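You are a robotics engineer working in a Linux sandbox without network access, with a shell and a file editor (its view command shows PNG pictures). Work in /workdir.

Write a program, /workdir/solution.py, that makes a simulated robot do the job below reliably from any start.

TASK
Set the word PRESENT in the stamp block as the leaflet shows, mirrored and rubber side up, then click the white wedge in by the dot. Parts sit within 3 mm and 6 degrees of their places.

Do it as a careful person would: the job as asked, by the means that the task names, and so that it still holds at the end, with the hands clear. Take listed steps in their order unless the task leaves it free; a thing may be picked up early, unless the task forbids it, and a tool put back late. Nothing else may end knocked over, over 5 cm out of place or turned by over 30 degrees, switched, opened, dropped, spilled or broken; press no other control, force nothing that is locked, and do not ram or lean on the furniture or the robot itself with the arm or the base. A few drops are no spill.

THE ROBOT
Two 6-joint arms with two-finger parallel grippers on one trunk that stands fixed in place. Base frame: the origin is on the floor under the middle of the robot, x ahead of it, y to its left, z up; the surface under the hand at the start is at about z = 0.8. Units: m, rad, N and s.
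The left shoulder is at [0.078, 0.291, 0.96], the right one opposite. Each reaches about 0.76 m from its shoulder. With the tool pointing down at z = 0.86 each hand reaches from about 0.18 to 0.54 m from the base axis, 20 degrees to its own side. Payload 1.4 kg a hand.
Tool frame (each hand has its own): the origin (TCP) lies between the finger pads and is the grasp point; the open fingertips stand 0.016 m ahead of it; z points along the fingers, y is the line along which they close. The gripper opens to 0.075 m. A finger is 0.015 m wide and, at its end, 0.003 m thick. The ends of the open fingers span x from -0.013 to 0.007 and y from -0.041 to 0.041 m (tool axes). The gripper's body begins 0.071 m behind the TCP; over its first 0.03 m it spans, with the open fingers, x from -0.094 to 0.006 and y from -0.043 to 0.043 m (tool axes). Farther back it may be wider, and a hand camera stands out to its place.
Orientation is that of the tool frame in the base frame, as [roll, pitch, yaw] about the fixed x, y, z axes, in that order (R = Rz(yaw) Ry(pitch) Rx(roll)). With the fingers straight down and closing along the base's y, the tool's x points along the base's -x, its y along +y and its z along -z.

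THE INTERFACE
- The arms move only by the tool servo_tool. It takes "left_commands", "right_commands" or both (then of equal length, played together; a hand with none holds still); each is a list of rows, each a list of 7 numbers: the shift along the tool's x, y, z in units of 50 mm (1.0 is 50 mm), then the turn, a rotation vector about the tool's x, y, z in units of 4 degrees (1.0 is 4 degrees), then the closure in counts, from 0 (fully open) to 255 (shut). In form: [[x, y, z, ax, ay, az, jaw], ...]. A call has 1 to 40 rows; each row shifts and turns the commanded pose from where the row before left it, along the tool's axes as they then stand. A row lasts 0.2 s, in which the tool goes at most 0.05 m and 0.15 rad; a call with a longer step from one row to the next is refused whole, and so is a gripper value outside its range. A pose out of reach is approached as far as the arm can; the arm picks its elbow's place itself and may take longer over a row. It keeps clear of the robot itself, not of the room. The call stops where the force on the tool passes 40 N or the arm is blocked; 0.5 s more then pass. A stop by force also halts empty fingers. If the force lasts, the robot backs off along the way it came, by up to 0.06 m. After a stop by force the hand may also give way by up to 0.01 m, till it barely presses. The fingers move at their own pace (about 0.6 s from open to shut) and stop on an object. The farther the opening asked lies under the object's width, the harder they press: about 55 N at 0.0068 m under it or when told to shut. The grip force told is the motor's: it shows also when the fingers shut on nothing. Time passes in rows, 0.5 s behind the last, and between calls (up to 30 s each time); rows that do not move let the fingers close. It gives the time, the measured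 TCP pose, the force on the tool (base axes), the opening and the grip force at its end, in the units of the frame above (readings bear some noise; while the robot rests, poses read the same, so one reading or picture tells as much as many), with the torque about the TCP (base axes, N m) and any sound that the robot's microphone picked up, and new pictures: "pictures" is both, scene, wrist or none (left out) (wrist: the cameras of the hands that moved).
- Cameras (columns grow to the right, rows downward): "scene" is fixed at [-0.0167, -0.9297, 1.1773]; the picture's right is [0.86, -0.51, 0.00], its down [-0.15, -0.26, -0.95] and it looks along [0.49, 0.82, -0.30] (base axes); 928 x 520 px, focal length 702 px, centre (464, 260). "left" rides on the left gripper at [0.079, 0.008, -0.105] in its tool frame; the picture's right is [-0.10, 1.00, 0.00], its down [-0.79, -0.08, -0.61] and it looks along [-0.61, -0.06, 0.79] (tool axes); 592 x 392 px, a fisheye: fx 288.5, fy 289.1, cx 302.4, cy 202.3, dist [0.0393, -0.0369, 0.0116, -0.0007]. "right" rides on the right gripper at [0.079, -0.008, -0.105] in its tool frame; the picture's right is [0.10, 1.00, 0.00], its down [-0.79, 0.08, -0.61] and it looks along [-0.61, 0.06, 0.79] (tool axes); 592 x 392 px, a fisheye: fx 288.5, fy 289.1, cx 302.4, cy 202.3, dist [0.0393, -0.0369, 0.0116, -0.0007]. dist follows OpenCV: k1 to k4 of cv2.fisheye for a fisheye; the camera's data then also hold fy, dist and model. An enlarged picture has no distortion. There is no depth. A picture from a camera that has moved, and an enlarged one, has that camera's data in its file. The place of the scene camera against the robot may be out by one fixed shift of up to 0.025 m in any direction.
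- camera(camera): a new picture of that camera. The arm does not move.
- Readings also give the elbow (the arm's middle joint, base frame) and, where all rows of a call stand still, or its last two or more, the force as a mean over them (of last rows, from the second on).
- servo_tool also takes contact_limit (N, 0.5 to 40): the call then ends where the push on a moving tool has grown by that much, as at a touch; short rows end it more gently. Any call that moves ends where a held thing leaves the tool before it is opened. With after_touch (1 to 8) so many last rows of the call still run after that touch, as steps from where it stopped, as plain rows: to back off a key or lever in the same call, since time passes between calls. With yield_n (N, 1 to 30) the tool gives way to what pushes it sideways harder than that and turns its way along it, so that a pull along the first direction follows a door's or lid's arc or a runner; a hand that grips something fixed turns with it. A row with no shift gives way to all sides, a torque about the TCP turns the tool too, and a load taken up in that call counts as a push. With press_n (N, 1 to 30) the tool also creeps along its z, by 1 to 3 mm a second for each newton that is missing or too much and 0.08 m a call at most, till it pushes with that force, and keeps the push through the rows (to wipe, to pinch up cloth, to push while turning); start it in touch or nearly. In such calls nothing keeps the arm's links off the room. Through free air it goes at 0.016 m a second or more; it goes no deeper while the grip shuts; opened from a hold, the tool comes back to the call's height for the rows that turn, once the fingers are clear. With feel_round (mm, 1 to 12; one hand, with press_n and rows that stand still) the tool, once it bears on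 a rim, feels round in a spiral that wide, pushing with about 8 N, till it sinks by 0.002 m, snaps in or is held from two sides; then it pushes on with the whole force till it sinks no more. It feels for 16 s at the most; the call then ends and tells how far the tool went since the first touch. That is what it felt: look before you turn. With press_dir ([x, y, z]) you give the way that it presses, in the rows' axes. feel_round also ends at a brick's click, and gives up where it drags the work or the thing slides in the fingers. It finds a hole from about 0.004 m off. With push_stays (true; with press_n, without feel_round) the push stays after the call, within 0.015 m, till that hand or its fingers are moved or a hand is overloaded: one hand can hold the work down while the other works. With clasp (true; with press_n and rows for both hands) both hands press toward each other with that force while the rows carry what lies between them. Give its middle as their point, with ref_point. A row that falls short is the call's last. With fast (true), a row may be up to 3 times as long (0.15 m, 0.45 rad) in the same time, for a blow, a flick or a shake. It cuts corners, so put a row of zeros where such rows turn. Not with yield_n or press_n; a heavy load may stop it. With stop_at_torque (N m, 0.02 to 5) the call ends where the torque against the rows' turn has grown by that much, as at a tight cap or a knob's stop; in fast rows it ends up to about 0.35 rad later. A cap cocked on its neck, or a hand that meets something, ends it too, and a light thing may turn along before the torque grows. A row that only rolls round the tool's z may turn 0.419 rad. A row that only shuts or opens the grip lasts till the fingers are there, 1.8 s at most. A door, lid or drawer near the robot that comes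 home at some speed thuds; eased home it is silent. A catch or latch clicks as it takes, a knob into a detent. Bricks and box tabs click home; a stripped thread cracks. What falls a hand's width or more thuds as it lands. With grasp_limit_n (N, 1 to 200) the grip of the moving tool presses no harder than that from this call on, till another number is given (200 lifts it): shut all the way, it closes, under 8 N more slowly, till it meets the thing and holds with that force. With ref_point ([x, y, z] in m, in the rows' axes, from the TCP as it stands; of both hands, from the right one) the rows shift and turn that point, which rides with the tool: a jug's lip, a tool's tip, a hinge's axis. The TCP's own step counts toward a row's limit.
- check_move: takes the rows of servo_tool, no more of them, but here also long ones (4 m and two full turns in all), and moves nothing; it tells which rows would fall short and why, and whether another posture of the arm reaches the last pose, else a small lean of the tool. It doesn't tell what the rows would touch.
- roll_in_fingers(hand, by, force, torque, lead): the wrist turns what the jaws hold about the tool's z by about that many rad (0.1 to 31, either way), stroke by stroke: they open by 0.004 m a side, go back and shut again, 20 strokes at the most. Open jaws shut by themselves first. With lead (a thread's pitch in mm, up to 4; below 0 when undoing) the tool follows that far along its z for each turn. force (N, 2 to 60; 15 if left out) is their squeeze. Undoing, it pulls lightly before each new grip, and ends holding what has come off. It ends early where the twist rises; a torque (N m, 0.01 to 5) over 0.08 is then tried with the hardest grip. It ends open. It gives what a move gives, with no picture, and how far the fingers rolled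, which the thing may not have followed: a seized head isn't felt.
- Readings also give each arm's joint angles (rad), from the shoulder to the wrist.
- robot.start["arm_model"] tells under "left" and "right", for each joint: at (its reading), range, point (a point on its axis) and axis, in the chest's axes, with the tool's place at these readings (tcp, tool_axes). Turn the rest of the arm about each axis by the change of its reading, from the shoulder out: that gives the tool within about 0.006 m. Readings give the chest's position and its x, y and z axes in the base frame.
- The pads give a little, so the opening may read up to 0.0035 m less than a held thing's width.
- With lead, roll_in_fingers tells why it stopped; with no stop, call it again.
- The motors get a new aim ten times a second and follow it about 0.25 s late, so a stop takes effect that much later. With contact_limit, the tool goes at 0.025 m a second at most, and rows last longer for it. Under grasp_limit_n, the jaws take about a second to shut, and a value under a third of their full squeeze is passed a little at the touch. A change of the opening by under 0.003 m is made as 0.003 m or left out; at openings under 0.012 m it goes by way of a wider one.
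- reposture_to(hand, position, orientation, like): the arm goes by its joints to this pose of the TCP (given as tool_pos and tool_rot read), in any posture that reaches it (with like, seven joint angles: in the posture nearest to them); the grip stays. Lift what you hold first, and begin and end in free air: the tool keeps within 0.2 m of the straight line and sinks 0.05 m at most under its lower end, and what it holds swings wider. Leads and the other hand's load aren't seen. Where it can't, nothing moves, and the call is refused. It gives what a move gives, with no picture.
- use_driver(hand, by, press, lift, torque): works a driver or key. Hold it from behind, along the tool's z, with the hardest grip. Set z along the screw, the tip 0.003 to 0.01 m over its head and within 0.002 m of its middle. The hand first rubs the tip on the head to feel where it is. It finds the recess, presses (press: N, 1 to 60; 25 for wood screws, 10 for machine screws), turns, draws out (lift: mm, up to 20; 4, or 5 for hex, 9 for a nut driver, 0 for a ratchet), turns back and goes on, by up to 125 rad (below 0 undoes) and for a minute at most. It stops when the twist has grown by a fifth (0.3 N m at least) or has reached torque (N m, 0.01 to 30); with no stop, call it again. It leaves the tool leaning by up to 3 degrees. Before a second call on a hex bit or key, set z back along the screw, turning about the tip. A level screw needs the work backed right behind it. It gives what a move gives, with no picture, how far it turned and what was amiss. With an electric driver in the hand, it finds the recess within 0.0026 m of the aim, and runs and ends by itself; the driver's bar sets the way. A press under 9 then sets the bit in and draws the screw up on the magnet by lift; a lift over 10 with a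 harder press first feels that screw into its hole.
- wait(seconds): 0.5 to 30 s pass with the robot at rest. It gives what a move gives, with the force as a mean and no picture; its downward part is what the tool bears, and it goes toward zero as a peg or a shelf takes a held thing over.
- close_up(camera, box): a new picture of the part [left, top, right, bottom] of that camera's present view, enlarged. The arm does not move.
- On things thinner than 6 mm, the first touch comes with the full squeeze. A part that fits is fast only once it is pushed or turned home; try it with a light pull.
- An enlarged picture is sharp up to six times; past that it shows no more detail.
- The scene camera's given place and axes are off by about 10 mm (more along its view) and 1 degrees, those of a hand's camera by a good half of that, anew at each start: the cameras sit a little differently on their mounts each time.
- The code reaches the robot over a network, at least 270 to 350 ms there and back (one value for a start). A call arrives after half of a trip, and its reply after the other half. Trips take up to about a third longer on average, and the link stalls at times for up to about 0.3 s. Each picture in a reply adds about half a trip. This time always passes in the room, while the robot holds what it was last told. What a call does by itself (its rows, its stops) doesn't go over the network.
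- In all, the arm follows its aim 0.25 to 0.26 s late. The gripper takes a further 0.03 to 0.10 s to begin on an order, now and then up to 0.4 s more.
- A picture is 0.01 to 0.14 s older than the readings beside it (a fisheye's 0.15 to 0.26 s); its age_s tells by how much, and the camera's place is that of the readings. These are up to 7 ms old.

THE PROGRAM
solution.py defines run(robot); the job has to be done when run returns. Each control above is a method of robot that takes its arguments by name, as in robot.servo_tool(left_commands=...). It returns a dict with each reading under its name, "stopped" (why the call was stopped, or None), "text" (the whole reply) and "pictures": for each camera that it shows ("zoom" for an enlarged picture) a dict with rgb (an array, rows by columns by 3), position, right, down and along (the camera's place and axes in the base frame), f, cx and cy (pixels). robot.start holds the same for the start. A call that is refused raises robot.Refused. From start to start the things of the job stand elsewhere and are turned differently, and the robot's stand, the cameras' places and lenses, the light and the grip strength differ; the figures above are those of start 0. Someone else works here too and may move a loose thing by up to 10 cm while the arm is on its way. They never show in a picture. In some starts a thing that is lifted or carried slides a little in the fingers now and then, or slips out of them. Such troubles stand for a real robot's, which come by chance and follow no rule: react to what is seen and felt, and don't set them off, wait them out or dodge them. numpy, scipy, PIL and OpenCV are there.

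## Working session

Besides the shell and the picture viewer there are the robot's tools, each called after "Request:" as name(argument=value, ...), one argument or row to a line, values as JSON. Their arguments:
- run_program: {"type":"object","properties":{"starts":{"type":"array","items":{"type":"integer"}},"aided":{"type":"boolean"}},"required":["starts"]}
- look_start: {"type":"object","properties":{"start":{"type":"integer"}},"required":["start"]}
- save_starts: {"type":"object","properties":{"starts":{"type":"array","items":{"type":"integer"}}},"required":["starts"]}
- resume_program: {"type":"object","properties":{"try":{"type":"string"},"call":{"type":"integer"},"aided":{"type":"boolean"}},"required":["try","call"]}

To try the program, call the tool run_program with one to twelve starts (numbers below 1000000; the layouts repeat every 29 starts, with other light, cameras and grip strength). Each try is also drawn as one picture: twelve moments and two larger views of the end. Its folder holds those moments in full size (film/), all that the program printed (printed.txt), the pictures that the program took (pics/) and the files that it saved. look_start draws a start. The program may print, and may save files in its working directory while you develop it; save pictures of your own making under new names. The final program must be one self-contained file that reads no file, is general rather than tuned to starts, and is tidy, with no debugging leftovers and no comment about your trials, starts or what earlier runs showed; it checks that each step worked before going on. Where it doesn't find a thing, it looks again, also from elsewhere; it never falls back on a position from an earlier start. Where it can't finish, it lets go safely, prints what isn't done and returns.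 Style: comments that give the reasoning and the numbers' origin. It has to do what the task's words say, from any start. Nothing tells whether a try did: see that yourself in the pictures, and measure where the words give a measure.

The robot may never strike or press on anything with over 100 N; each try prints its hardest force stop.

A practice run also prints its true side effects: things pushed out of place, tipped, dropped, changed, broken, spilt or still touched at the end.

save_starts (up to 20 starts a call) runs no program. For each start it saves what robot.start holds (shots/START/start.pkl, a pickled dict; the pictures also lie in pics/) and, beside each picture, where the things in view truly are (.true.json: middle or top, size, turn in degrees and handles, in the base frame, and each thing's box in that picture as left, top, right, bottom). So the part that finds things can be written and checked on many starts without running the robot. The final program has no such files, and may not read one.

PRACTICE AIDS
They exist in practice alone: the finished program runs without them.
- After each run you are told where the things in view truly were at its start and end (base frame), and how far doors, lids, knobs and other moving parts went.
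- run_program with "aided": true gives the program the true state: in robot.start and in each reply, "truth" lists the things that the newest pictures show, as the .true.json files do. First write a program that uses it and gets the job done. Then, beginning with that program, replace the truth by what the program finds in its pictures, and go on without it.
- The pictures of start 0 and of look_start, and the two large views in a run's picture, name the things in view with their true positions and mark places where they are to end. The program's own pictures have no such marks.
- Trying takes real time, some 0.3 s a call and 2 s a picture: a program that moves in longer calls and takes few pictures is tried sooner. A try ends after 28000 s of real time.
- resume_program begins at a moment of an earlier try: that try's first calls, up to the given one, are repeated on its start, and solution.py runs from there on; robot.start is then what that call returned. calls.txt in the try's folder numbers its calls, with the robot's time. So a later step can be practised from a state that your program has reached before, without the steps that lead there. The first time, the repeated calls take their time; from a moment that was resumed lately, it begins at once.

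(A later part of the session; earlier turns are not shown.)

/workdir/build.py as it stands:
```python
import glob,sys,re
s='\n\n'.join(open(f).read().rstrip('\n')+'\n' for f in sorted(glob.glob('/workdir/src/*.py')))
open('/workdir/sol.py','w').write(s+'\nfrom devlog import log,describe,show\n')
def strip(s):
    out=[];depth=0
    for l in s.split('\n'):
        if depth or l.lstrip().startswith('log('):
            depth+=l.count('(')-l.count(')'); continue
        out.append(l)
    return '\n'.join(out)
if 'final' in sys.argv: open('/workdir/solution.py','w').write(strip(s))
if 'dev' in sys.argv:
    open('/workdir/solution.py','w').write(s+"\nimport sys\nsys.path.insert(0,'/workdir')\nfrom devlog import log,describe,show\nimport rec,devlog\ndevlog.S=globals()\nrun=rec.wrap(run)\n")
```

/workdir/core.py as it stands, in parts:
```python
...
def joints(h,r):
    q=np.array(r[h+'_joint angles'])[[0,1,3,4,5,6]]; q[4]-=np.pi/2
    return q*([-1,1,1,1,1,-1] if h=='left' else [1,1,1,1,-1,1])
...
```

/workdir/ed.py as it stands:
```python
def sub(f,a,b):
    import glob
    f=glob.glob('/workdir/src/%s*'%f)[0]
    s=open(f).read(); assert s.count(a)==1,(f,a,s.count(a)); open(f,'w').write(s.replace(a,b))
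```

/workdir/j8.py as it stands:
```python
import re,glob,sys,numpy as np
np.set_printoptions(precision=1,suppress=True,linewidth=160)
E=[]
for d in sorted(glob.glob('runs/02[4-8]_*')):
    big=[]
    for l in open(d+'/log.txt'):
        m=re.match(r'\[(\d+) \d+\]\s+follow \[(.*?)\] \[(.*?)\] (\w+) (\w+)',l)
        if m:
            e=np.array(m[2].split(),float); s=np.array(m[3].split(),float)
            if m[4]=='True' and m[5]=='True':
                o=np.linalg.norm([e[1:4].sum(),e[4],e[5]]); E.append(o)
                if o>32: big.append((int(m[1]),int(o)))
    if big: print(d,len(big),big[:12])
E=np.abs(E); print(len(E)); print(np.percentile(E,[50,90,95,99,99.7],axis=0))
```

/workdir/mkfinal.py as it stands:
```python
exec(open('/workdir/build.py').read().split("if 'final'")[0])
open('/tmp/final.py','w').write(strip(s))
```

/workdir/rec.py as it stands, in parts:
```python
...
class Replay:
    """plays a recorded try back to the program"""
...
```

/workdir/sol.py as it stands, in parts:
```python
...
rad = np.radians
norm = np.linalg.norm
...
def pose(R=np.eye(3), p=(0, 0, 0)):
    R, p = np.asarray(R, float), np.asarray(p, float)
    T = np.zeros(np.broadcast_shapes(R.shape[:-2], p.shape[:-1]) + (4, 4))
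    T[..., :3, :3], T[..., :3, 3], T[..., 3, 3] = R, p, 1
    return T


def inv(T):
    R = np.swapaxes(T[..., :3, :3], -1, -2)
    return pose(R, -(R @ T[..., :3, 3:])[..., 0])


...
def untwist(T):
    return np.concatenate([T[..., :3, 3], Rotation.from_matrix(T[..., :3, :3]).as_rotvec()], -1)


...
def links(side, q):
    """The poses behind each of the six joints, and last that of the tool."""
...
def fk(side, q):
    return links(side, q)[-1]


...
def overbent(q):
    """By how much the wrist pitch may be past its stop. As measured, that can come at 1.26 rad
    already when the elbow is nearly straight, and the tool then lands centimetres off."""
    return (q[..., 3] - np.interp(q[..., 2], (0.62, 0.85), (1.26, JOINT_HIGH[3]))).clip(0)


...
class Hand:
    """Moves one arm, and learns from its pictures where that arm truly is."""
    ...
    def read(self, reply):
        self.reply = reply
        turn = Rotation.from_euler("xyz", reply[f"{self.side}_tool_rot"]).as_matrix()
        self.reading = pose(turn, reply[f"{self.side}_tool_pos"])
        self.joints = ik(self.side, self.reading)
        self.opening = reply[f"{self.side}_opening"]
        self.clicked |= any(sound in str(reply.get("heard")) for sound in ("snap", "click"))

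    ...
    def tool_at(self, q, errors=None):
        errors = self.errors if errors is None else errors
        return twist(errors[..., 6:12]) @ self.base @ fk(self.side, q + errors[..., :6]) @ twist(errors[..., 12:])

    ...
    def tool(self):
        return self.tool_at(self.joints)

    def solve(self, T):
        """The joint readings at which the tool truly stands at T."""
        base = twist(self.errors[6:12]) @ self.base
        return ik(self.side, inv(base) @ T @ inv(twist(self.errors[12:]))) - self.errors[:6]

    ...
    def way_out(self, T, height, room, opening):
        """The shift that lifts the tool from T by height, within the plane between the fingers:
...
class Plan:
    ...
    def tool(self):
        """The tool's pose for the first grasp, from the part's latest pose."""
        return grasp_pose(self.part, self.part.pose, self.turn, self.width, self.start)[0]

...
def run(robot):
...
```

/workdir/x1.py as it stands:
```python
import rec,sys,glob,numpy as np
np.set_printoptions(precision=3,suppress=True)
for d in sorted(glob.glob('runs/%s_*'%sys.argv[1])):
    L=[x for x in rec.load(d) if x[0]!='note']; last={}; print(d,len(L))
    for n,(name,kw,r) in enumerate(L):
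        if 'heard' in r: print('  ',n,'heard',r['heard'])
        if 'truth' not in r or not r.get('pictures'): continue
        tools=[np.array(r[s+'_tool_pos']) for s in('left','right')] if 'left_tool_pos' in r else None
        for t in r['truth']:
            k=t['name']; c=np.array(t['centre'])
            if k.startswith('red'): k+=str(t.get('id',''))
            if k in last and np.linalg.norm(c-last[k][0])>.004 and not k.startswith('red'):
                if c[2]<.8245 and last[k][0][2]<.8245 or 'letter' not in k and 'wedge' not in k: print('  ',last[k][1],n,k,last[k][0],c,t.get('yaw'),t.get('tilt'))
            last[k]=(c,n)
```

```bash
cd /workdir; rm -rf src_028; cp -r src src_028; cat > /tmp/e.py <<'E'
from ed import sub
sub('7','''        if free and self.in_step:                  # each landing scatters, so it is believed only a little
            self.sag +=''','''        # Friction leaves the tool up to 0.03 rad off. With more, the robot has cut the move short.
        if free and norm(untwist(inv(fk(self.side, expected)) @ self.reading)[3:]) > 0.03:
            self.in_step = False
        if free and self.in_step:                  # each landing scatters, so it is believed only a little
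            self.sag +=''')
sub('7','''        """Lifts the hand, as far as the joints allow."""
        shift = self.way_out(self.tool, height, room, self.opening)
        path = self.solve(pose(p=np.linspace(0, 1, 5)[1:, None] * shift) @ self.tool)
        path = path[path[:, 2] > 0.3]
''','''        """Lifts the hand, as far as the joints allow. On a nearly stretched arm the fingers swing
        outward by up to 3 degrees meanwhile, which brings the wrist nearer and unbends it."""
        shift = self.way_out(self.tool, height, room, self.opening)
        places = self.tool[:3, 3] + np.linspace(0, 1, 5)[1:, None] * shift
        swings, axis = rad(np.linspace(0, 3, 13))[:, None], (self.base @ links(self.side, self.joints)[1])[:3, 1]
        turns = Rotation.from_rotvec(-swings * axis).as_matrix() @ self.tool[:3, :3]
        paths = self.solve(pose(turns[:, None], places))
        best = (overbent(paths) + (0.5 - paths[..., 2]).clip(0) + 0.01 * swings).argmin(0)
        path = paths[best, np.arange(len(places))]
        path = path[path[:, 2] > 0.3]
''')
E
python3 /tmp/e.py 2>&1 || PYTHONPATH=. python3 /tmp/e.py; python3 build.py; cat > j9.py <<'E'
import sys,rec,devlog,numpy as np,sol_028 as old,sol
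np.set_printoptions(precision=3,suppress=True,linewidth=160)
devlog.QUIET[0]=True
R=rec.Replay('runs/'+sys.argv[1],int(sys.argv[2]))
rise=old.Hand.rise
def r(self,h,room):
    f=self.follow
    def show(path,*a):
        for q in path: print('   ',q, self.tool_at(q)[:3,3]*1e3)
    self.follow=show
    if self.joints[2]<.8:
        print(R.n,'at',self.joints,self.tool[:3,3]*1e3); rise(self,h,room); print('  new'); sol.Hand.rise(self,h,room)
    del self.follow
    rise(self,h,room)
old.Hand.rise=r
try: old.run(R)
except R.End as e: print(e)
E
python3 j9.py 028_start151 90
```

```text
87 at [ 0.125  1.162  0.568  1.149 -0.436  1.178] [  57.58  -207.756    5.348]
    [ 0.13   1.159  0.543  1.179 -0.437  1.183] [  56.276 -205.478   12.848]
    [ 0.134  1.159  0.512  1.211 -0.437  1.188] [  54.973 -203.199   20.348]
    [ 0.139  1.164  0.473  1.248 -0.438  1.192] [  53.669 -200.921   27.848]
    [ 0.143  1.175  0.42   1.291 -0.439  1.197] [  52.354 -198.644   35.332]
  new
    [ 0.13   1.159  0.543  1.179 -0.437  1.183] [  56.276 -205.478   12.848]
    [ 0.134  1.159  0.512  1.211 -0.437  1.188] [  54.973 -203.199   20.348]
    [ 0.139  1.147  0.507  1.226 -0.438  1.193] [  53.669 -200.921   27.848]
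    [ 0.143  1.12   0.53   1.223 -0.44   1.198] [  52.365 -198.643   35.348]
end
```

```bash
cd /workdir; python3 build.py dev; cp sol.py sol_029.py; python3 mkfinal.py; python3 lint.py /tmp/final.py; cat glare.txt; df -h /workdir | tail -1
```

```text
unused globals {'run'}
unused attrs set()
unknown attrs set()
long lines []
GLARE={}
/dev/vda        252G   28G   54G  34% /
```

Request:
run_program(
  starts=[151,383,441,442,458,470,471,487,436,452,456,461],
  aided=true,
)

```text
start 151: the program ran to its end; ended at 668 s after 387 calls; force stops 0; side effects: none; picture: runs/029_start151/film.png
truly, at the start (base frame, m): orange letter stamp middle [0.498, -0.18, 0.821], turned 68.0 degrees; blue letter stamp middle [0.613, -0.271, 0.821], turned -151.0 degrees; red letter stamp middle [0.424, -0.1, 0.821], turned 136.0 degrees; green letter stamp middle [0.423, -0.284, 0.821], turned 75.0 degrees; red letter stamp middle [0.543, 0.138, 0.821], turned 57.0 degrees; yellow letter stamp middle [0.47, 0.001, 0.821], turned -130.0 degrees; teal letter stamp middle [0.507, 0.099, 0.821], turned 152.0 degrees; locking wedge middle [0.572, -0.212, 0.816], turned -32.0 degrees; stamp leaflet middle [0.501, -0.543, 0.933], turned -95.0 degrees; purple letter stamp middle [0.465, 0.13, 0.821], turned -78.0 degrees; pink letter stamp middle [0.463, -0.06, 0.821], turned -95.0 degrees
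truly, at the end (base frame, m): orange letter stamp middle [0.555, 0.0, 0.835], turned -90.0 degrees; blue letter stamp middle [0.555, -0.02, 0.835], turned -90.0 degrees; red letter stamp middle [0.555, -0.038, 0.835], turned -90.0 degrees; green letter stamp middle [0.556, -0.054, 0.835], turned -90.0 degrees; red letter stamp middle [0.556, -0.069, 0.835], turned -90.0 degrees; yellow letter stamp middle [0.556, -0.087, 0.835], turned -90.0 degrees; teal letter stamp middle [0.556, -0.105, 0.835], turned -90.0 degrees; locking wedge middle [0.556, -0.121, 0.833], turned -89.0 degrees; stamp leaflet middle [0.501, -0.543, 0.933], turned -95.0 degrees; purple letter stamp middle [0.465, 0.13, 0.821], turned -78.0 degrees; pink letter stamp middle [0.463, -0.06, 0.821], turned -95.0 degrees
[387 668]   follow [-4. -7. -9.  9. -1.  2.] [ -1.   5. -19.  11.   1.  -3.] True True
real 1479 s, cpu 115 s, 365 MB

start 383: the program ran to its end; ended at 701 s after 394 calls; force stops 0; side effects: none; picture: runs/029_start383/film.png
truly, at the start (base frame, m): orange letter stamp middle [0.498, -0.18, 0.821], turned 68.0 degrees; blue letter stamp middle [0.613, -0.271, 0.821], turned -151.0 degrees; red letter stamp middle [0.424, -0.1, 0.821], turned 136.0 degrees; green letter stamp middle [0.423, -0.284, 0.821], turned 75.0 degrees; red letter stamp middle [0.543, 0.138, 0.821], turned 57.0 degrees; yellow letter stamp middle [0.47, 0.001, 0.821], turned -130.0 degrees; teal letter stamp middle [0.507, 0.099, 0.821], turned 152.0 degrees; locking wedge middle [0.572, -0.212, 0.816], turned -32.0 degrees; stamp leaflet middle [0.501, -0.543, 0.933], turned -95.0 degrees; purple letter stamp middle [0.465, 0.13, 0.821], turned -78.0 degrees; pink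 letter stamp middle [0.463, -0.06, 0.821], turned -95.0 degrees; type board middle [0.525, -0.06, 0.808], turned -90.0 degrees; stamp block middle [0.555, -0.06, 0.821], turned -90.0 degrees
truly, at the end (base frame, m): orange letter stamp middle [0.556, 0.0, 0.835], turned -90.0 degrees; blue letter stamp middle [0.556, -0.019, 0.835], turned 90.0 degrees; red letter stamp middle [0.556, -0.038, 0.835], turned -90.0 degrees; green letter stamp middle [0.555, -0.053, 0.835], turned -90.0 degrees; red letter stamp middle [0.556, -0.069, 0.835], turned -90.0 degrees; yellow letter stamp middle [0.556, -0.086, 0.835], turned -90.0 degrees; teal letter stamp middle [0.556, -0.104, 0.835], turned -90.0 degrees; locking wedge middle [0.556, -0.121, 0.833], turned -89.0 degrees; purple letter stamp middle [0.465, 0.13, 0.821], turned -78.0 degrees; stamp leaflet middle [0.501, -0.543, 0.933], turned -95.0 degrees; pink letter stamp middle [0.463, -0.06, 0.821], turned -95.0 degrees
[394 701]   follow [  4. -14.  -0.   6.  -1.   8.] [  0.  -0. -10.   8.  -0.  -1.] True True
real 1537 s, cpu 127 s, 365 MB

start 441: the program ran to its end; ended at 660 s after 397 calls; force stops 0; side effects: none; picture: runs/029_start441/film.png
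truly, at the start (base frame, m): orange letter stamp middle [0.498, -0.18, 0.821], turned 68.0 degrees; blue letter stamp middle [0.613, -0.271, 0.821], turned -151.0 degrees; red letter stamp middle [0.424, -0.1, 0.821], turned 136.0 degrees; green letter stamp middle [0.423, -0.284, 0.821], turned 75.0 degrees; red letter stamp middle [0.543, 0.138, 0.821], turned 57.0 degrees; yellow letter stamp middle [0.47, 0.001, 0.821], turned -130.0 degrees; teal letter stamp middle [0.507, 0.099, 0.821], turned 152.0 degrees; locking wedge middle [0.572, -0.212, 0.816], turned -32.0 degrees; purple letter stamp middle [0.465, 0.13, 0.821], turned -78.0 degrees; stamp leaflet middle [0.501, -0.543, 0.933], turned -95.0 degrees; pink letter stamp middle [0.463, -0.06, 0.821], turned -95.0 degrees; type board middle [0.525, -0.06, 0.808], turned -90.0 degrees; stamp block middle [0.555, -0.06, 0.821], turned -90.0 degrees
truly, at the end (base frame, m): orange letter stamp middle [0.556, 0.0, 0.835], turned -90.0 degrees; blue letter stamp middle [0.555, -0.019, 0.835], turned -90.0 degrees; red letter stamp middle [0.556, -0.038, 0.835], turned -90.0 degrees; green letter stamp middle [0.555, -0.053, 0.835], turned -90.0 degrees; red letter stamp middle [0.555, -0.069, 0.835], turned -90.0 degrees; yellow letter stamp middle [0.555, -0.086, 0.835], turned -90.0 degrees; teal letter stamp middle [0.555, -0.104, 0.835], turned -90.0 degrees; locking wedge middle [0.555, -0.121, 0.833], turned -91.0 degrees; stamp leaflet middle [0.501, -0.543, 0.933], turned -95.0 degrees; purple letter stamp middle [0.465, 0.13, 0.821], turned -78.0 degrees; pink letter stamp middle [0.463, -0.06, 0.821], turned -95.0 degrees
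[397 660]   follow [ -5.  10. -17.  10.   1.  -3.] [  3.  10. -20.   5.   2.   4.] True True
real 1536 s, cpu 114 s, 365 MB

start 442: the program ran to its end; ended at 703 s after 409 calls; force stops 0; side effects: none; picture: runs/029_start442/film.png
truly, at the start (base frame, m): orange letter stamp middle [0.497, -0.273, 0.821], turned -112.0 degrees; blue letter stamp middle [0.532, -0.362, 0.81], turned -102.0 degrees; red letter stamp middle [0.456, -0.158, 0.821], turned -51.0 degrees; green letter stamp middle [0.393, -0.319, 0.811], turned -78.0 degrees; red letter stamp middle [0.543, 0.135, 0.812], turned -16.0 degrees; yellow letter stamp middle [0.432, -0.016, 0.821], turned -171.0 degrees; teal letter stamp middle [0.505, 0.023, 0.821], turned 72.0 degrees; locking wedge middle [0.644, -0.26, 0.809], turned 12.0 degrees; pink letter stamp middle [0.463, -0.11, 0.821], turned -95.0 degrees; type board middle [0.525, -0.11, 0.808], turned -90.0 degrees; stamp block middle [0.555, -0.11, 0.821], turned -90.0 degrees; purple letter stamp middle [0.465, 0.08, 0.821], turned -78.0 degrees
truly, at the end (base frame, m): orange letter stamp middle [0.555, -0.05, 0.835], turned -90.0 degrees; blue letter stamp middle [0.555, -0.069, 0.835], turned -90.0 degrees; red letter stamp middle [0.555, -0.088, 0.835], turned -90.0 degrees; green letter stamp middle [0.555, -0.103, 0.835], turned -90.0 degrees; red letter stamp middle [0.555, -0.119, 0.835], turned -90.0 degrees; yellow letter stamp middle [0.555, -0.136, 0.835], turned -90.0 degrees; teal letter stamp middle [0.555, -0.154, 0.835], turned -90.0 degrees; locking wedge middle [0.555, -0.171, 0.833], turned -91.0 degrees; pink letter stamp middle [0.463, -0.11, 0.821], turned -95.0 degrees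; purple letter stamp middle [0.465, 0.08, 0.821], turned -78.0 degrees; type board middle [0.525, -0.11, 0.808], turned -90.0 degrees; stamp leaflet middle [0.512, -0.629, 0.933], turned -90.0 degrees; stamp block middle [0.555, -0.11, 0.821], turned -90.0 degrees
truly, parts that move: journal cover turns from 0 (shut) to 180 (open) degrees: 180 at the start, 180 to 180 on the way, 180 at the end
[409 703]   follow [ 10. -17.  12.  -8.  -1.  11.] [ -0. -11.  12.  -5.   1.  -3.] True True
real 1577 s, cpu 137 s, 380 MB

start 458: the program ran to its end; ended at 854 s after 463 calls; force stops 0; side effects: none; picture: runs/029_start458/film.png
truly, at the start (base frame, m): orange letter stamp middle [0.509, -0.204, 0.821], turned 40.0 degrees; blue letter stamp middle [0.538, -0.252, 0.821], turned -155.0 degrees; red letter stamp middle [0.464, -0.118, 0.821], turned 123.0 degrees; green letter stamp middle [0.43, -0.238, 0.821], turned -8.0 degrees; red letter stamp middle [0.607, 0.133, 0.821], turned -89.0 degrees; yellow letter stamp middle [0.445, -0.023, 0.821], turned 102.0 degrees; teal letter stamp middle [0.511, 0.109, 0.821], turned -136.0 degrees; locking wedge middle [0.561, -0.207, 0.816], turned 175.0 degrees; stamp leaflet middle [0.532, -0.548, 0.933], turned -91.0 degrees; purple letter stamp middle [0.465, 0.13, 0.821], turned -78.0 degrees; pink letter stamp middle [0.463, -0.06, 0.821], turned -95.0 degrees
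truly, at the end (base frame, m): orange letter stamp middle [0.555, 0.001, 0.835], turned -90.0 degrees; blue letter stamp middle [0.555, -0.019, 0.835], turned -90.0 degrees; red letter stamp middle [0.555, -0.037, 0.835], turned -90.0 degrees; green letter stamp middle [0.555, -0.053, 0.835], turned -90.0 degrees; red letter stamp middle [0.555, -0.068, 0.835], turned -90.0 degrees; yellow letter stamp middle [0.555, -0.086, 0.835], turned -90.0 degrees; teal letter stamp middle [0.555, -0.104, 0.835], turned -90.0 degrees; locking wedge middle [0.555, -0.121, 0.833], turned -91.0 degrees; purple letter stamp middle [0.465, 0.13, 0.821], turned -78.0 degrees; stamp leaflet middle [0.532, -0.548, 0.933], turned -91.0 degrees; pink letter stamp middle [0.463, -0.059, 0.821], turned -95.0 degrees
[463 854]   follow [ -5. -15.  -7.  11.   1.  -5.] [  1.   6. -17.  12.   1.   1.] True True
real 1738 s, cpu 133 s, 365 MB

start 470: the program ran to its end; ended at 701 s after 391 calls; force stops 0; side effects: none; picture: runs/029_start470/film.png
truly, at the start (base frame, m): orange letter stamp middle [0.498, -0.18, 0.821], turned 68.0 degrees; blue letter stamp middle [0.613, -0.271, 0.821], turned -151.0 degrees; red letter stamp middle [0.424, -0.1, 0.821], turned 136.0 degrees; green letter stamp middle [0.423, -0.284, 0.821], turned 75.0 degrees; red letter stamp middle [0.543, 0.138, 0.821], turned 57.0 degrees; yellow letter stamp middle [0.47, 0.001, 0.821], turned -130.0 degrees; teal letter stamp middle [0.507, 0.099, 0.821], turned 152.0 degrees; locking wedge middle [0.572, -0.212, 0.816], turned -32.0 degrees; stamp leaflet middle [0.501, -0.543, 0.933], turned -95.0 degrees; purple letter stamp middle [0.465, 0.13, 0.821], turned -78.0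 degrees; pink letter stamp middle [0.463, -0.06, 0.821], turned -95.0 degrees
truly, at the end (base frame, m): orange letter stamp middle [0.556, 0.0, 0.835], turned -90.0 degrees; blue letter stamp middle [0.555, -0.019, 0.835], turned 90.0 degrees; red letter stamp middle [0.556, -0.038, 0.835], turned -90.0 degrees; green letter stamp middle [0.556, -0.053, 0.835], turned -90.0 degrees; red letter stamp middle [0.556, -0.069, 0.835], turned -90.0 degrees; yellow letter stamp middle [0.556, -0.086, 0.835], turned -90.0 degrees; teal letter stamp middle [0.556, -0.104, 0.835], turned -90.0 degrees; locking wedge middle [0.555, -0.121, 0.833], turned -90.0 degrees; stamp leaflet middle [0.501, -0.543, 0.933], turned -95.0 degrees; purple letter stamp middle [0.465, 0.13, 0.821], turned -78.0 degrees; pink letter stamp middle [0.463, -0.06, 0.821], turned -95.0 degrees; type board middle [0.525, -0.06, 0.808], turned -90.0 degrees
[391 701]   follow [ -0.   6.   5. -12.  -1.  -4.] [-1. -1. -0. -7.  0. -4.] True True
real 1553 s, cpu 115 s, 365 MB

start 471: the program ran to its end; ended at 742 s after 420 calls; force stops 0; side effects: none; picture: runs/029_start471/film.png
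truly, at the start (base frame, m): orange letter stamp middle [0.497, -0.273, 0.821], turned -112.0 degrees; blue letter stamp middle [0.532, -0.362, 0.81], turned -102.0 degrees; red letter stamp middle [0.456, -0.158, 0.821], turned -51.0 degrees; green letter stamp middle [0.393, -0.319, 0.811], turned -78.0 degrees; red letter stamp middle [0.543, 0.135, 0.812], turned -16.0 degrees; yellow letter stamp middle [0.432, -0.016, 0.821], turned -171.0 degrees; teal letter stamp middle [0.505, 0.023, 0.821], turned 72.0 degrees; locking wedge middle [0.644, -0.26, 0.809], turned 12.0 degrees; pink letter stamp middle [0.463, -0.11, 0.821], turned -95.0 degrees; type board middle [0.525, -0.11, 0.808], turned -90.0 degrees; stamp block middle [0.555, -0.11, 0.821], turned -90.0 degrees; purple letter stamp middle [0.465, 0.08, 0.821], turned -78.0 degrees
truly, at the end (base frame, m): orange letter stamp middle [0.555, -0.05, 0.835], turned -90.0 degrees; blue letter stamp middle [0.555, -0.069, 0.835], turned -90.0 degrees; red letter stamp middle [0.555, -0.088, 0.835], turned -90.0 degrees; green letter stamp middle [0.555, -0.103, 0.835], turned -90.0 degrees; red letter stamp middle [0.555, -0.119, 0.835], turned -90.0 degrees; yellow letter stamp middle [0.555, -0.136, 0.835], turned -90.0 degrees; teal letter stamp middle [0.555, -0.155, 0.835], turned -90.0 degrees; locking wedge middle [0.555, -0.171, 0.833], turned -91.0 degrees; pink letter stamp middle [0.463, -0.11, 0.821], turned -95.0 degrees; purple letter stamp middle [0.465, 0.08, 0.821], turned -78.0 degrees; type board middle [0.525, -0.11, 0.808], turned -90.0 degrees; stamp leaflet middle [0.512, -0.629, 0.933], turned -90.0 degrees; stamp block middle [0.555, -0.11, 0.821], turned -90.0 degrees
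truly, parts that move: journal cover turns from 0 (shut) to 180 (open) degrees: 180 at the start, 180 to 180 on the way, 180 at the end
[420 742]   follow [ -8.  -6. -15.  11.   5. -10.] [ -3.   7. -22.  11.   1.  -0.] True True
real 1638 s, cpu 142 s, 380 MB

start 487: the program ran to its end; ended at 794 s after 456 calls; force stops 0; side effects: none; picture: runs/029_start487/film.png
truly, at the start (base frame, m): orange letter stamp middle [0.509, -0.204, 0.821], turned 40.0 degrees; blue letter stamp middle [0.538, -0.252, 0.821], turned -155.0 degrees; red letter stamp middle [0.464, -0.118, 0.821], turned 123.0 degrees; green letter stamp middle [0.43, -0.238, 0.821], turned -8.0 degrees; red letter stamp middle [0.607, 0.133, 0.821], turned -89.0 degrees; yellow letter stamp middle [0.445, -0.023, 0.821], turned 102.0 degrees; teal letter stamp middle [0.511, 0.109, 0.821], turned -136.0 degrees; locking wedge middle [0.561, -0.207, 0.816], turned 175.0 degrees; purple letter stamp middle [0.465, 0.13, 0.821], turned -78.0 degrees; stamp leaflet middle [0.532, -0.548, 0.933], turned -91.0 degrees; pink letter stamp middle [0.463, -0.06, 0.821], turned -95.0 degrees; type board middle [0.525, -0.06, 0.808], turned -90.0 degrees; stamp block middle [0.555, -0.06, 0.821], turned -90.0 degrees
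truly, at the end (base frame, m): orange letter stamp middle [0.555, 0.0, 0.835], turned -90.0 degrees; blue letter stamp middle [0.556, -0.019, 0.835], turned -90.0 degrees; red letter stamp middle [0.555, -0.038, 0.835], turned -90.0 degrees; green letter stamp middle [0.555, -0.053, 0.835], turned -90.0 degrees; red letter stamp middle [0.555, -0.069, 0.835], turned -90.0 degrees; yellow letter stamp middle [0.555, -0.086, 0.835], turned -90.0 degrees; teal letter stamp middle [0.555, -0.104, 0.835], turned -90.0 degrees; locking wedge middle [0.555, -0.121, 0.833], turned -91.0 degrees; purple letter stamp middle [0.465, 0.13, 0.821], turned -78.0 degrees; stamp leaflet middle [0.532, -0.548, 0.933], turned -91.0 degrees; pink letter stamp middle [0.463, -0.06, 0.821], turned -95.0 degrees
[456 794]   follow [  4.  -3. -27.  18.  -1.   8.] [ -0.  10. -20.   5.   2.  -2.] True True
real 1679 s, cpu 133 s, 365 MB

start 436: the program ran to its end; ended at 557 s after 337 calls; force stops 0; side effects: none; picture: runs/029_start436/film.png
truly, at the start (base frame, m): orange letter stamp middle [0.451, -0.181, 0.821], turned -172.0 degrees; blue letter stamp middle [0.578, -0.277, 0.821], turned -116.0 degrees; red letter stamp middle [0.385, -0.104, 0.821], turned -167.0 degrees; green letter stamp middle [0.35, -0.328, 0.812], turned 126.0 degrees; red letter stamp middle [0.507, 0.122, 0.821], turned -78.0 degrees; yellow letter stamp middle [0.435, -0.005, 0.821], turned 60.0 degrees; teal letter stamp middle [0.455, 0.038, 0.821], turned -82.0 degrees; locking wedge middle [0.597, -0.205, 0.81], turned -2.0 degrees; purple letter stamp middle [0.415, 0.13, 0.821], turned -78.0 degrees; stamp leaflet middle [0.484, -0.567, 0.933], turned -92.0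 degrees; pink letter stamp middle [0.413, -0.06, 0.821], turned -95.0 degrees; type board middle [0.475, -0.06, 0.808], turned -90.0 degrees; stamp block middle [0.505, -0.06, 0.821], turned -90.0 degrees; gesso jar lid middle [0.638, 0.152, 0.807], turned -90.0 degrees
truly, at the end (base frame, m): orange letter stamp middle [0.506, 0.0, 0.835], turned -90.0 degrees; blue letter stamp middle [0.505, -0.019, 0.835], turned -90.0 degrees; red letter stamp middle [0.506, -0.038, 0.835], turned -90.0 degrees; green letter stamp middle [0.506, -0.053, 0.835], turned -90.0 degrees; red letter stamp middle [0.506, -0.069, 0.835], turned -90.0 degrees; yellow letter stamp middle [0.506, -0.086, 0.835], turned -90.0 degrees; teal letter stamp middle [0.506, -0.104, 0.835], turned -90.0 degrees; locking wedge middle [0.506, -0.121, 0.833], turned 89.0 degrees; purple letter stamp middle [0.415, 0.13, 0.821], turned -78.0 degrees; stamp leaflet middle [0.484, -0.567, 0.933], turned -92.0 degrees; pink letter stamp middle [0.413, -0.06, 0.821], turned -95.0 degrees; type board middle [0.475, -0.06, 0.808], turned -90.0 degrees; stamp block middle [0.506, -0.059, 0.821], turned -90.0 degrees
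truly, parts that move: journal cover turns from 0 (shut) to 180 (open) degrees: 180 at the start, 180 to 180 on the way, 180 at the end
[337 557]   follow [ 1. -4. -2.  2. -4. -5.] [ 2. -5.  2.  2. -2.  2.] True True
real 1288 s, cpu 108 s, 381 MB

start 452: the program ran to its end; ended at 759 s after 402 calls; force stops 0; side effects: none; picture: runs/029_start452/film.png
truly, at the start (base frame, m): orange letter stamp middle [0.475, -0.175, 0.821], turned 140.0 degrees; blue letter stamp middle [0.595, -0.265, 0.816], turned 139.0 degrees; red letter stamp middle [0.381, -0.119, 0.821], turned -56.0 degrees; green letter stamp middle [0.453, -0.303, 0.812], turned 88.0 degrees; red letter stamp middle [0.491, 0.129, 0.821], turned -100.0 degrees; yellow letter stamp middle [0.357, 0.054, 0.812], turned 160.0 degrees; teal letter stamp middle [0.47, 0.075, 0.821], turned -97.0 degrees; locking wedge middle [0.589, -0.225, 0.812], turned -1.0 degrees; purple letter stamp middle [0.415, 0.13, 0.821], turned -78.0 degrees; stamp leaflet middle [0.505, -0.543, 0.933], turned -93.0 degrees; gesso jar lid middle [0.638, 0.152, 0.807], turned -90.0 degrees; pink letter stamp middle [0.413, -0.06, 0.821], turned -95.0 degrees
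truly, at the end (base frame, m): orange letter stamp middle [0.505, 0.0, 0.835], turned -90.0 degrees; blue letter stamp middle [0.505, -0.019, 0.835], turned -90.0 degrees; red letter stamp middle [0.505, -0.038, 0.835], turned -90.0 degrees; green letter stamp middle [0.505, -0.053, 0.835], turned -90.0 degrees; red letter stamp middle [0.505, -0.069, 0.835], turned -90.0 degrees; yellow letter stamp middle [0.505, -0.086, 0.835], turned -90.0 degrees; teal letter stamp middle [0.505, -0.104, 0.835], turned -90.0 degrees; locking wedge middle [0.505, -0.121, 0.833], turned -91.0 degrees; purple letter stamp middle [0.415, 0.13, 0.821], turned -78.0 degrees; stamp leaflet middle [0.505, -0.543, 0.933], turned -93.0 degrees; pink letter stamp middle [0.413, -0.06, 0.821], turned -95.0 degrees; type board middle [0.475, -0.06, 0.808], turned -90.0 degrees; stamp block middle [0.505, -0.059, 0.821], turned -90.0 degrees
truly, parts that move: journal cover turns from 0 (shut) to 180 (open) degrees: 180 at the start, 180 to 180 on the way, 180 at the end
[402 759]   follow [ -4. -11.   5.  -8.  -1.  -4.] [-1. -6.  8. -6.  1.  3.] True True
real 1621 s, cpu 136 s, 397 MB

start 456: the program ran to its end; ended at 719 s after 416 calls; force stops 0; side effects: none; picture: runs/029_start456/film.png
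truly, at the start (base frame, m): orange letter stamp middle [0.382, -0.089, 0.821], turned -169.0 degrees; blue letter stamp middle [0.504, -0.214, 0.821], turned 119.0 degrees; red letter stamp middle [0.299, -0.05, 0.808], turned -170.0 degrees; green letter stamp middle [0.344, -0.215, 0.821], turned -2.0 degrees; red letter stamp middle [0.459, 0.218, 0.821], turned -64.0 degrees; yellow letter stamp middle [0.339, 0.08, 0.821], turned -141.0 degrees; teal letter stamp middle [0.419, 0.114, 0.821], turned -26.0 degrees; locking wedge middle [0.538, -0.139, 0.812], turned 6.0 degrees; felt pen middle [0.609, -0.273, 0.806], turned -6.0 degrees; felt pen cap middle [0.616, -0.22, 0.806], turned -6.0 degrees; bottom masking tape strip middle [0.709, -0.283, 0.81], its own corners [[0.697, -0.191, 0.81], [0.699, -0.375, 0.81], [0.722, -0.375, 0.81], [0.719, -0.191, 0.81]], 100% lying open; stamp leaflet middle [0.402, -0.501, 0.933], turned -81.0 degrees; purple letter stamp middle [0.365, 0.18, 0.821], turned -78.0 degrees; crumpled paper towel middle [0.633, -0.509, 0.818], its own corners [[0.614, -0.477, 0.804], [0.605, -0.525, 0.809], [0.67, -0.519, 0.804], [0.673, -0.489, 0.824]], 41% lying open; pink letter stamp middle [0.363, -0.01, 0.821], turned -95.0 degrees; stamp block middle [0.455, -0.01, 0.821], turned -90.0 degrees
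truly, at the end (base frame, m): orange letter stamp middle [0.454, 0.05, 0.835], turned -90.0 degrees; blue letter stamp middle [0.454, 0.031, 0.835], turned -90.0 degrees; red letter stamp middle [0.455, 0.012, 0.835], turned -90.0 degrees; green letter stamp middle [0.455, -0.003, 0.835], turned -90.0 degrees; red letter stamp middle [0.454, -0.019, 0.835], turned -90.0 degrees; yellow letter stamp middle [0.455, -0.036, 0.835], turned -90.0 degrees; teal letter stamp middle [0.455, -0.054, 0.835], turned -90.0 degrees; locking wedge middle [0.455, -0.071, 0.833], turned 90.0 degrees; stamp leaflet middle [0.402, -0.501, 0.933], turned -81.0 degrees; purple letter stamp middle [0.365, 0.18, 0.821], turned -78.0 degrees; pink letter stamp middle [0.363, -0.01, 0.821], turned -95.0 degrees; type board middle [0.425, -0.01, 0.808], turned -90.0 degrees; felt pen middle [0.609, -0.273, 0.806], turned -6.0 degrees; stamp block middle [0.455, -0.009, 0.821], turned -90.0 degrees; gesso jar lid middle [0.588, 0.202, 0.807], turned -90.0 degrees
[416 719]   follow [-2. -7. -0. -0. -0. -0.] [ 1. -1. -5.  3. -1. -4.] True True
real 1636 s, cpu 135 s, 384 MB

start 461: the program ran to its end; ended at 779 s after 428 calls; force stops 0; side effects: none; picture: runs/029_start461/film.png
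truly, at the start (base frame, m): orange letter stamp middle [0.509, -0.097, 0.821], turned 80.0 degrees; blue letter stamp middle [0.548, -0.147, 0.821], turned 151.0 degrees; red letter stamp middle [0.453, 0.002, 0.821], turned -122.0 degrees; green letter stamp middle [0.443, -0.149, 0.821], turned -150.0 degrees; red letter stamp middle [0.557, 0.248, 0.821], turned -17.0 degrees; yellow letter stamp middle [0.428, 0.087, 0.821], turned -156.0 degrees; teal letter stamp middle [0.526, 0.18, 0.821], turned 15.0 degrees; locking wedge middle [0.593, -0.016, 0.811], turned 12.0 degrees; stamp leaflet middle [0.478, -0.44, 0.933], turned -84.0 degrees; purple letter stamp middle [0.415, 0.23, 0.821], turned -78.0 degrees; pink letter stamp middle [0.413, 0.04, 0.821], turned -95.0 degrees; type board middle [0.475, 0.04, 0.808], turned -90.0 degrees; stamp block middle [0.505, 0.04, 0.821], turned -90.0 degrees; felt pen middle [0.659, -0.223, 0.806], turned -6.0 degrees; felt pen cap middle [0.666, -0.17, 0.806], turned -6.0 degrees; gesso jar lid middle [0.638, 0.252, 0.807], turned -90.0 degrees
truly, at the end (base frame, m): orange letter stamp middle [0.505, 0.1, 0.835], turned -90.0 degrees; blue letter stamp middle [0.505, 0.081, 0.835], turned 90.0 degrees; red letter stamp middle [0.505, 0.062, 0.835], turned -90.0 degrees; green letter stamp middle [0.505, 0.047, 0.835], turned -90.0 degrees; red letter stamp middle [0.505, 0.031, 0.835], turned -90.0 degrees; yellow letter stamp middle [0.504, 0.014, 0.835], turned -90.0 degrees; teal letter stamp middle [0.504, -0.004, 0.835], turned -90.0 degrees; locking wedge middle [0.505, -0.021, 0.833], turned -90.0 degrees; purple letter stamp middle [0.415, 0.23, 0.821], turned -78.0 degrees; stamp leaflet middle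 [0.478, -0.44, 0.933], turned -84.0 degrees; pink letter stamp middle [0.413, 0.04, 0.821], turned -95.0 degrees; type board middle [0.475, 0.04, 0.808], turned -90.0 degrees; stamp block middle [0.505, 0.041, 0.821], turned -90.0 degrees
[428 779]   follow [  5. -10.  -6.   6.  -2.   6.] [  2.   5. -12.   2.  -4.   3.] True True
real 1688 s, cpu 130 s, 382 MB
```

```bash
cd /workdir; python3 x1.py 029; grep -H -e SETBACK -e ODD -e RECOVER runs/029_*/log.txt | cut -c1-170; sed -i 's/02\[4-8\]/029/' j8.py; python3 j8.py; diff <(python3 -c "print(open('sol.py').read())") <(python3 -c "print(open('sol_029.py').read())") && echo same
```

```text
runs/029_start151 388
   375 heard snap
runs/029_start383 395
   70 72 locking wedge [ 0.572 -0.212  0.816] [ 0.479 -0.233  0.816] -28.0 90
   382 heard snap
runs/029_start436 338
   325 heard snap
runs/029_start441 398
   19 21 orange letter stamp [ 0.498 -0.18   0.821] [ 0.547 -0.265  0.821] 72.0 0
   382 heard snap
runs/029_start442 410
   397 heard snap
runs/029_start452 403
   49 53 blue letter stamp [ 0.595 -0.265  0.816] [ 0.607 -0.279  0.81 ] -39.0 90
   387 heard snap
runs/029_start456 417
   404 heard snap
runs/029_start458 464
   451 heard snap
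runs/029_start461 429
   409 heard snap
runs/029_start470 392
   375 heard snap
runs/029_start471 421
   408 heard snap
runs/029_start487 457
   444 heard snap
runs/029_start151/log.txt:[375] ODD None {'heard': 'snap'}
runs/029_start383/log.txt:[382] ODD None {'heard': 'snap'}
runs/029_start436/log.txt:[325] ODD None {'heard': 'snap'}
runs/029_start441/log.txt:[382] ODD None {'heard': 'snap'}
runs/029_start442/log.txt:[397] ODD None {'heard': 'snap'}
runs/029_start452/log.txt:[387] ODD None {'heard': 'snap'}
runs/029_start456/log.txt:[404] ODD None {'heard': 'snap'}
runs/029_start458/log.txt:[451] ODD None {'heard': 'snap'}
runs/029_start461/log.txt:[191 348] SETBACK the S cannot be made out in the fingers
runs/029_start461/log.txt:[409] ODD None {'heard': 'snap'}
runs/029_start470/log.txt:[375] ODD None {'heard': 'snap'}
runs/029_start470/log.txt:[375 672] SETBACK a pose is out of reach
runs/029_start471/log.txt:[408] ODD None {'heard': 'snap'}
runs/029_start487/log.txt:[444] ODD None {'heard': 'snap'}
runs/029_start383 1 [(281, 43)]
runs/029_start441 1 [(299, 33)]
1628
[ 6.2 13.1 16.3 23.6 27.2]
same
```

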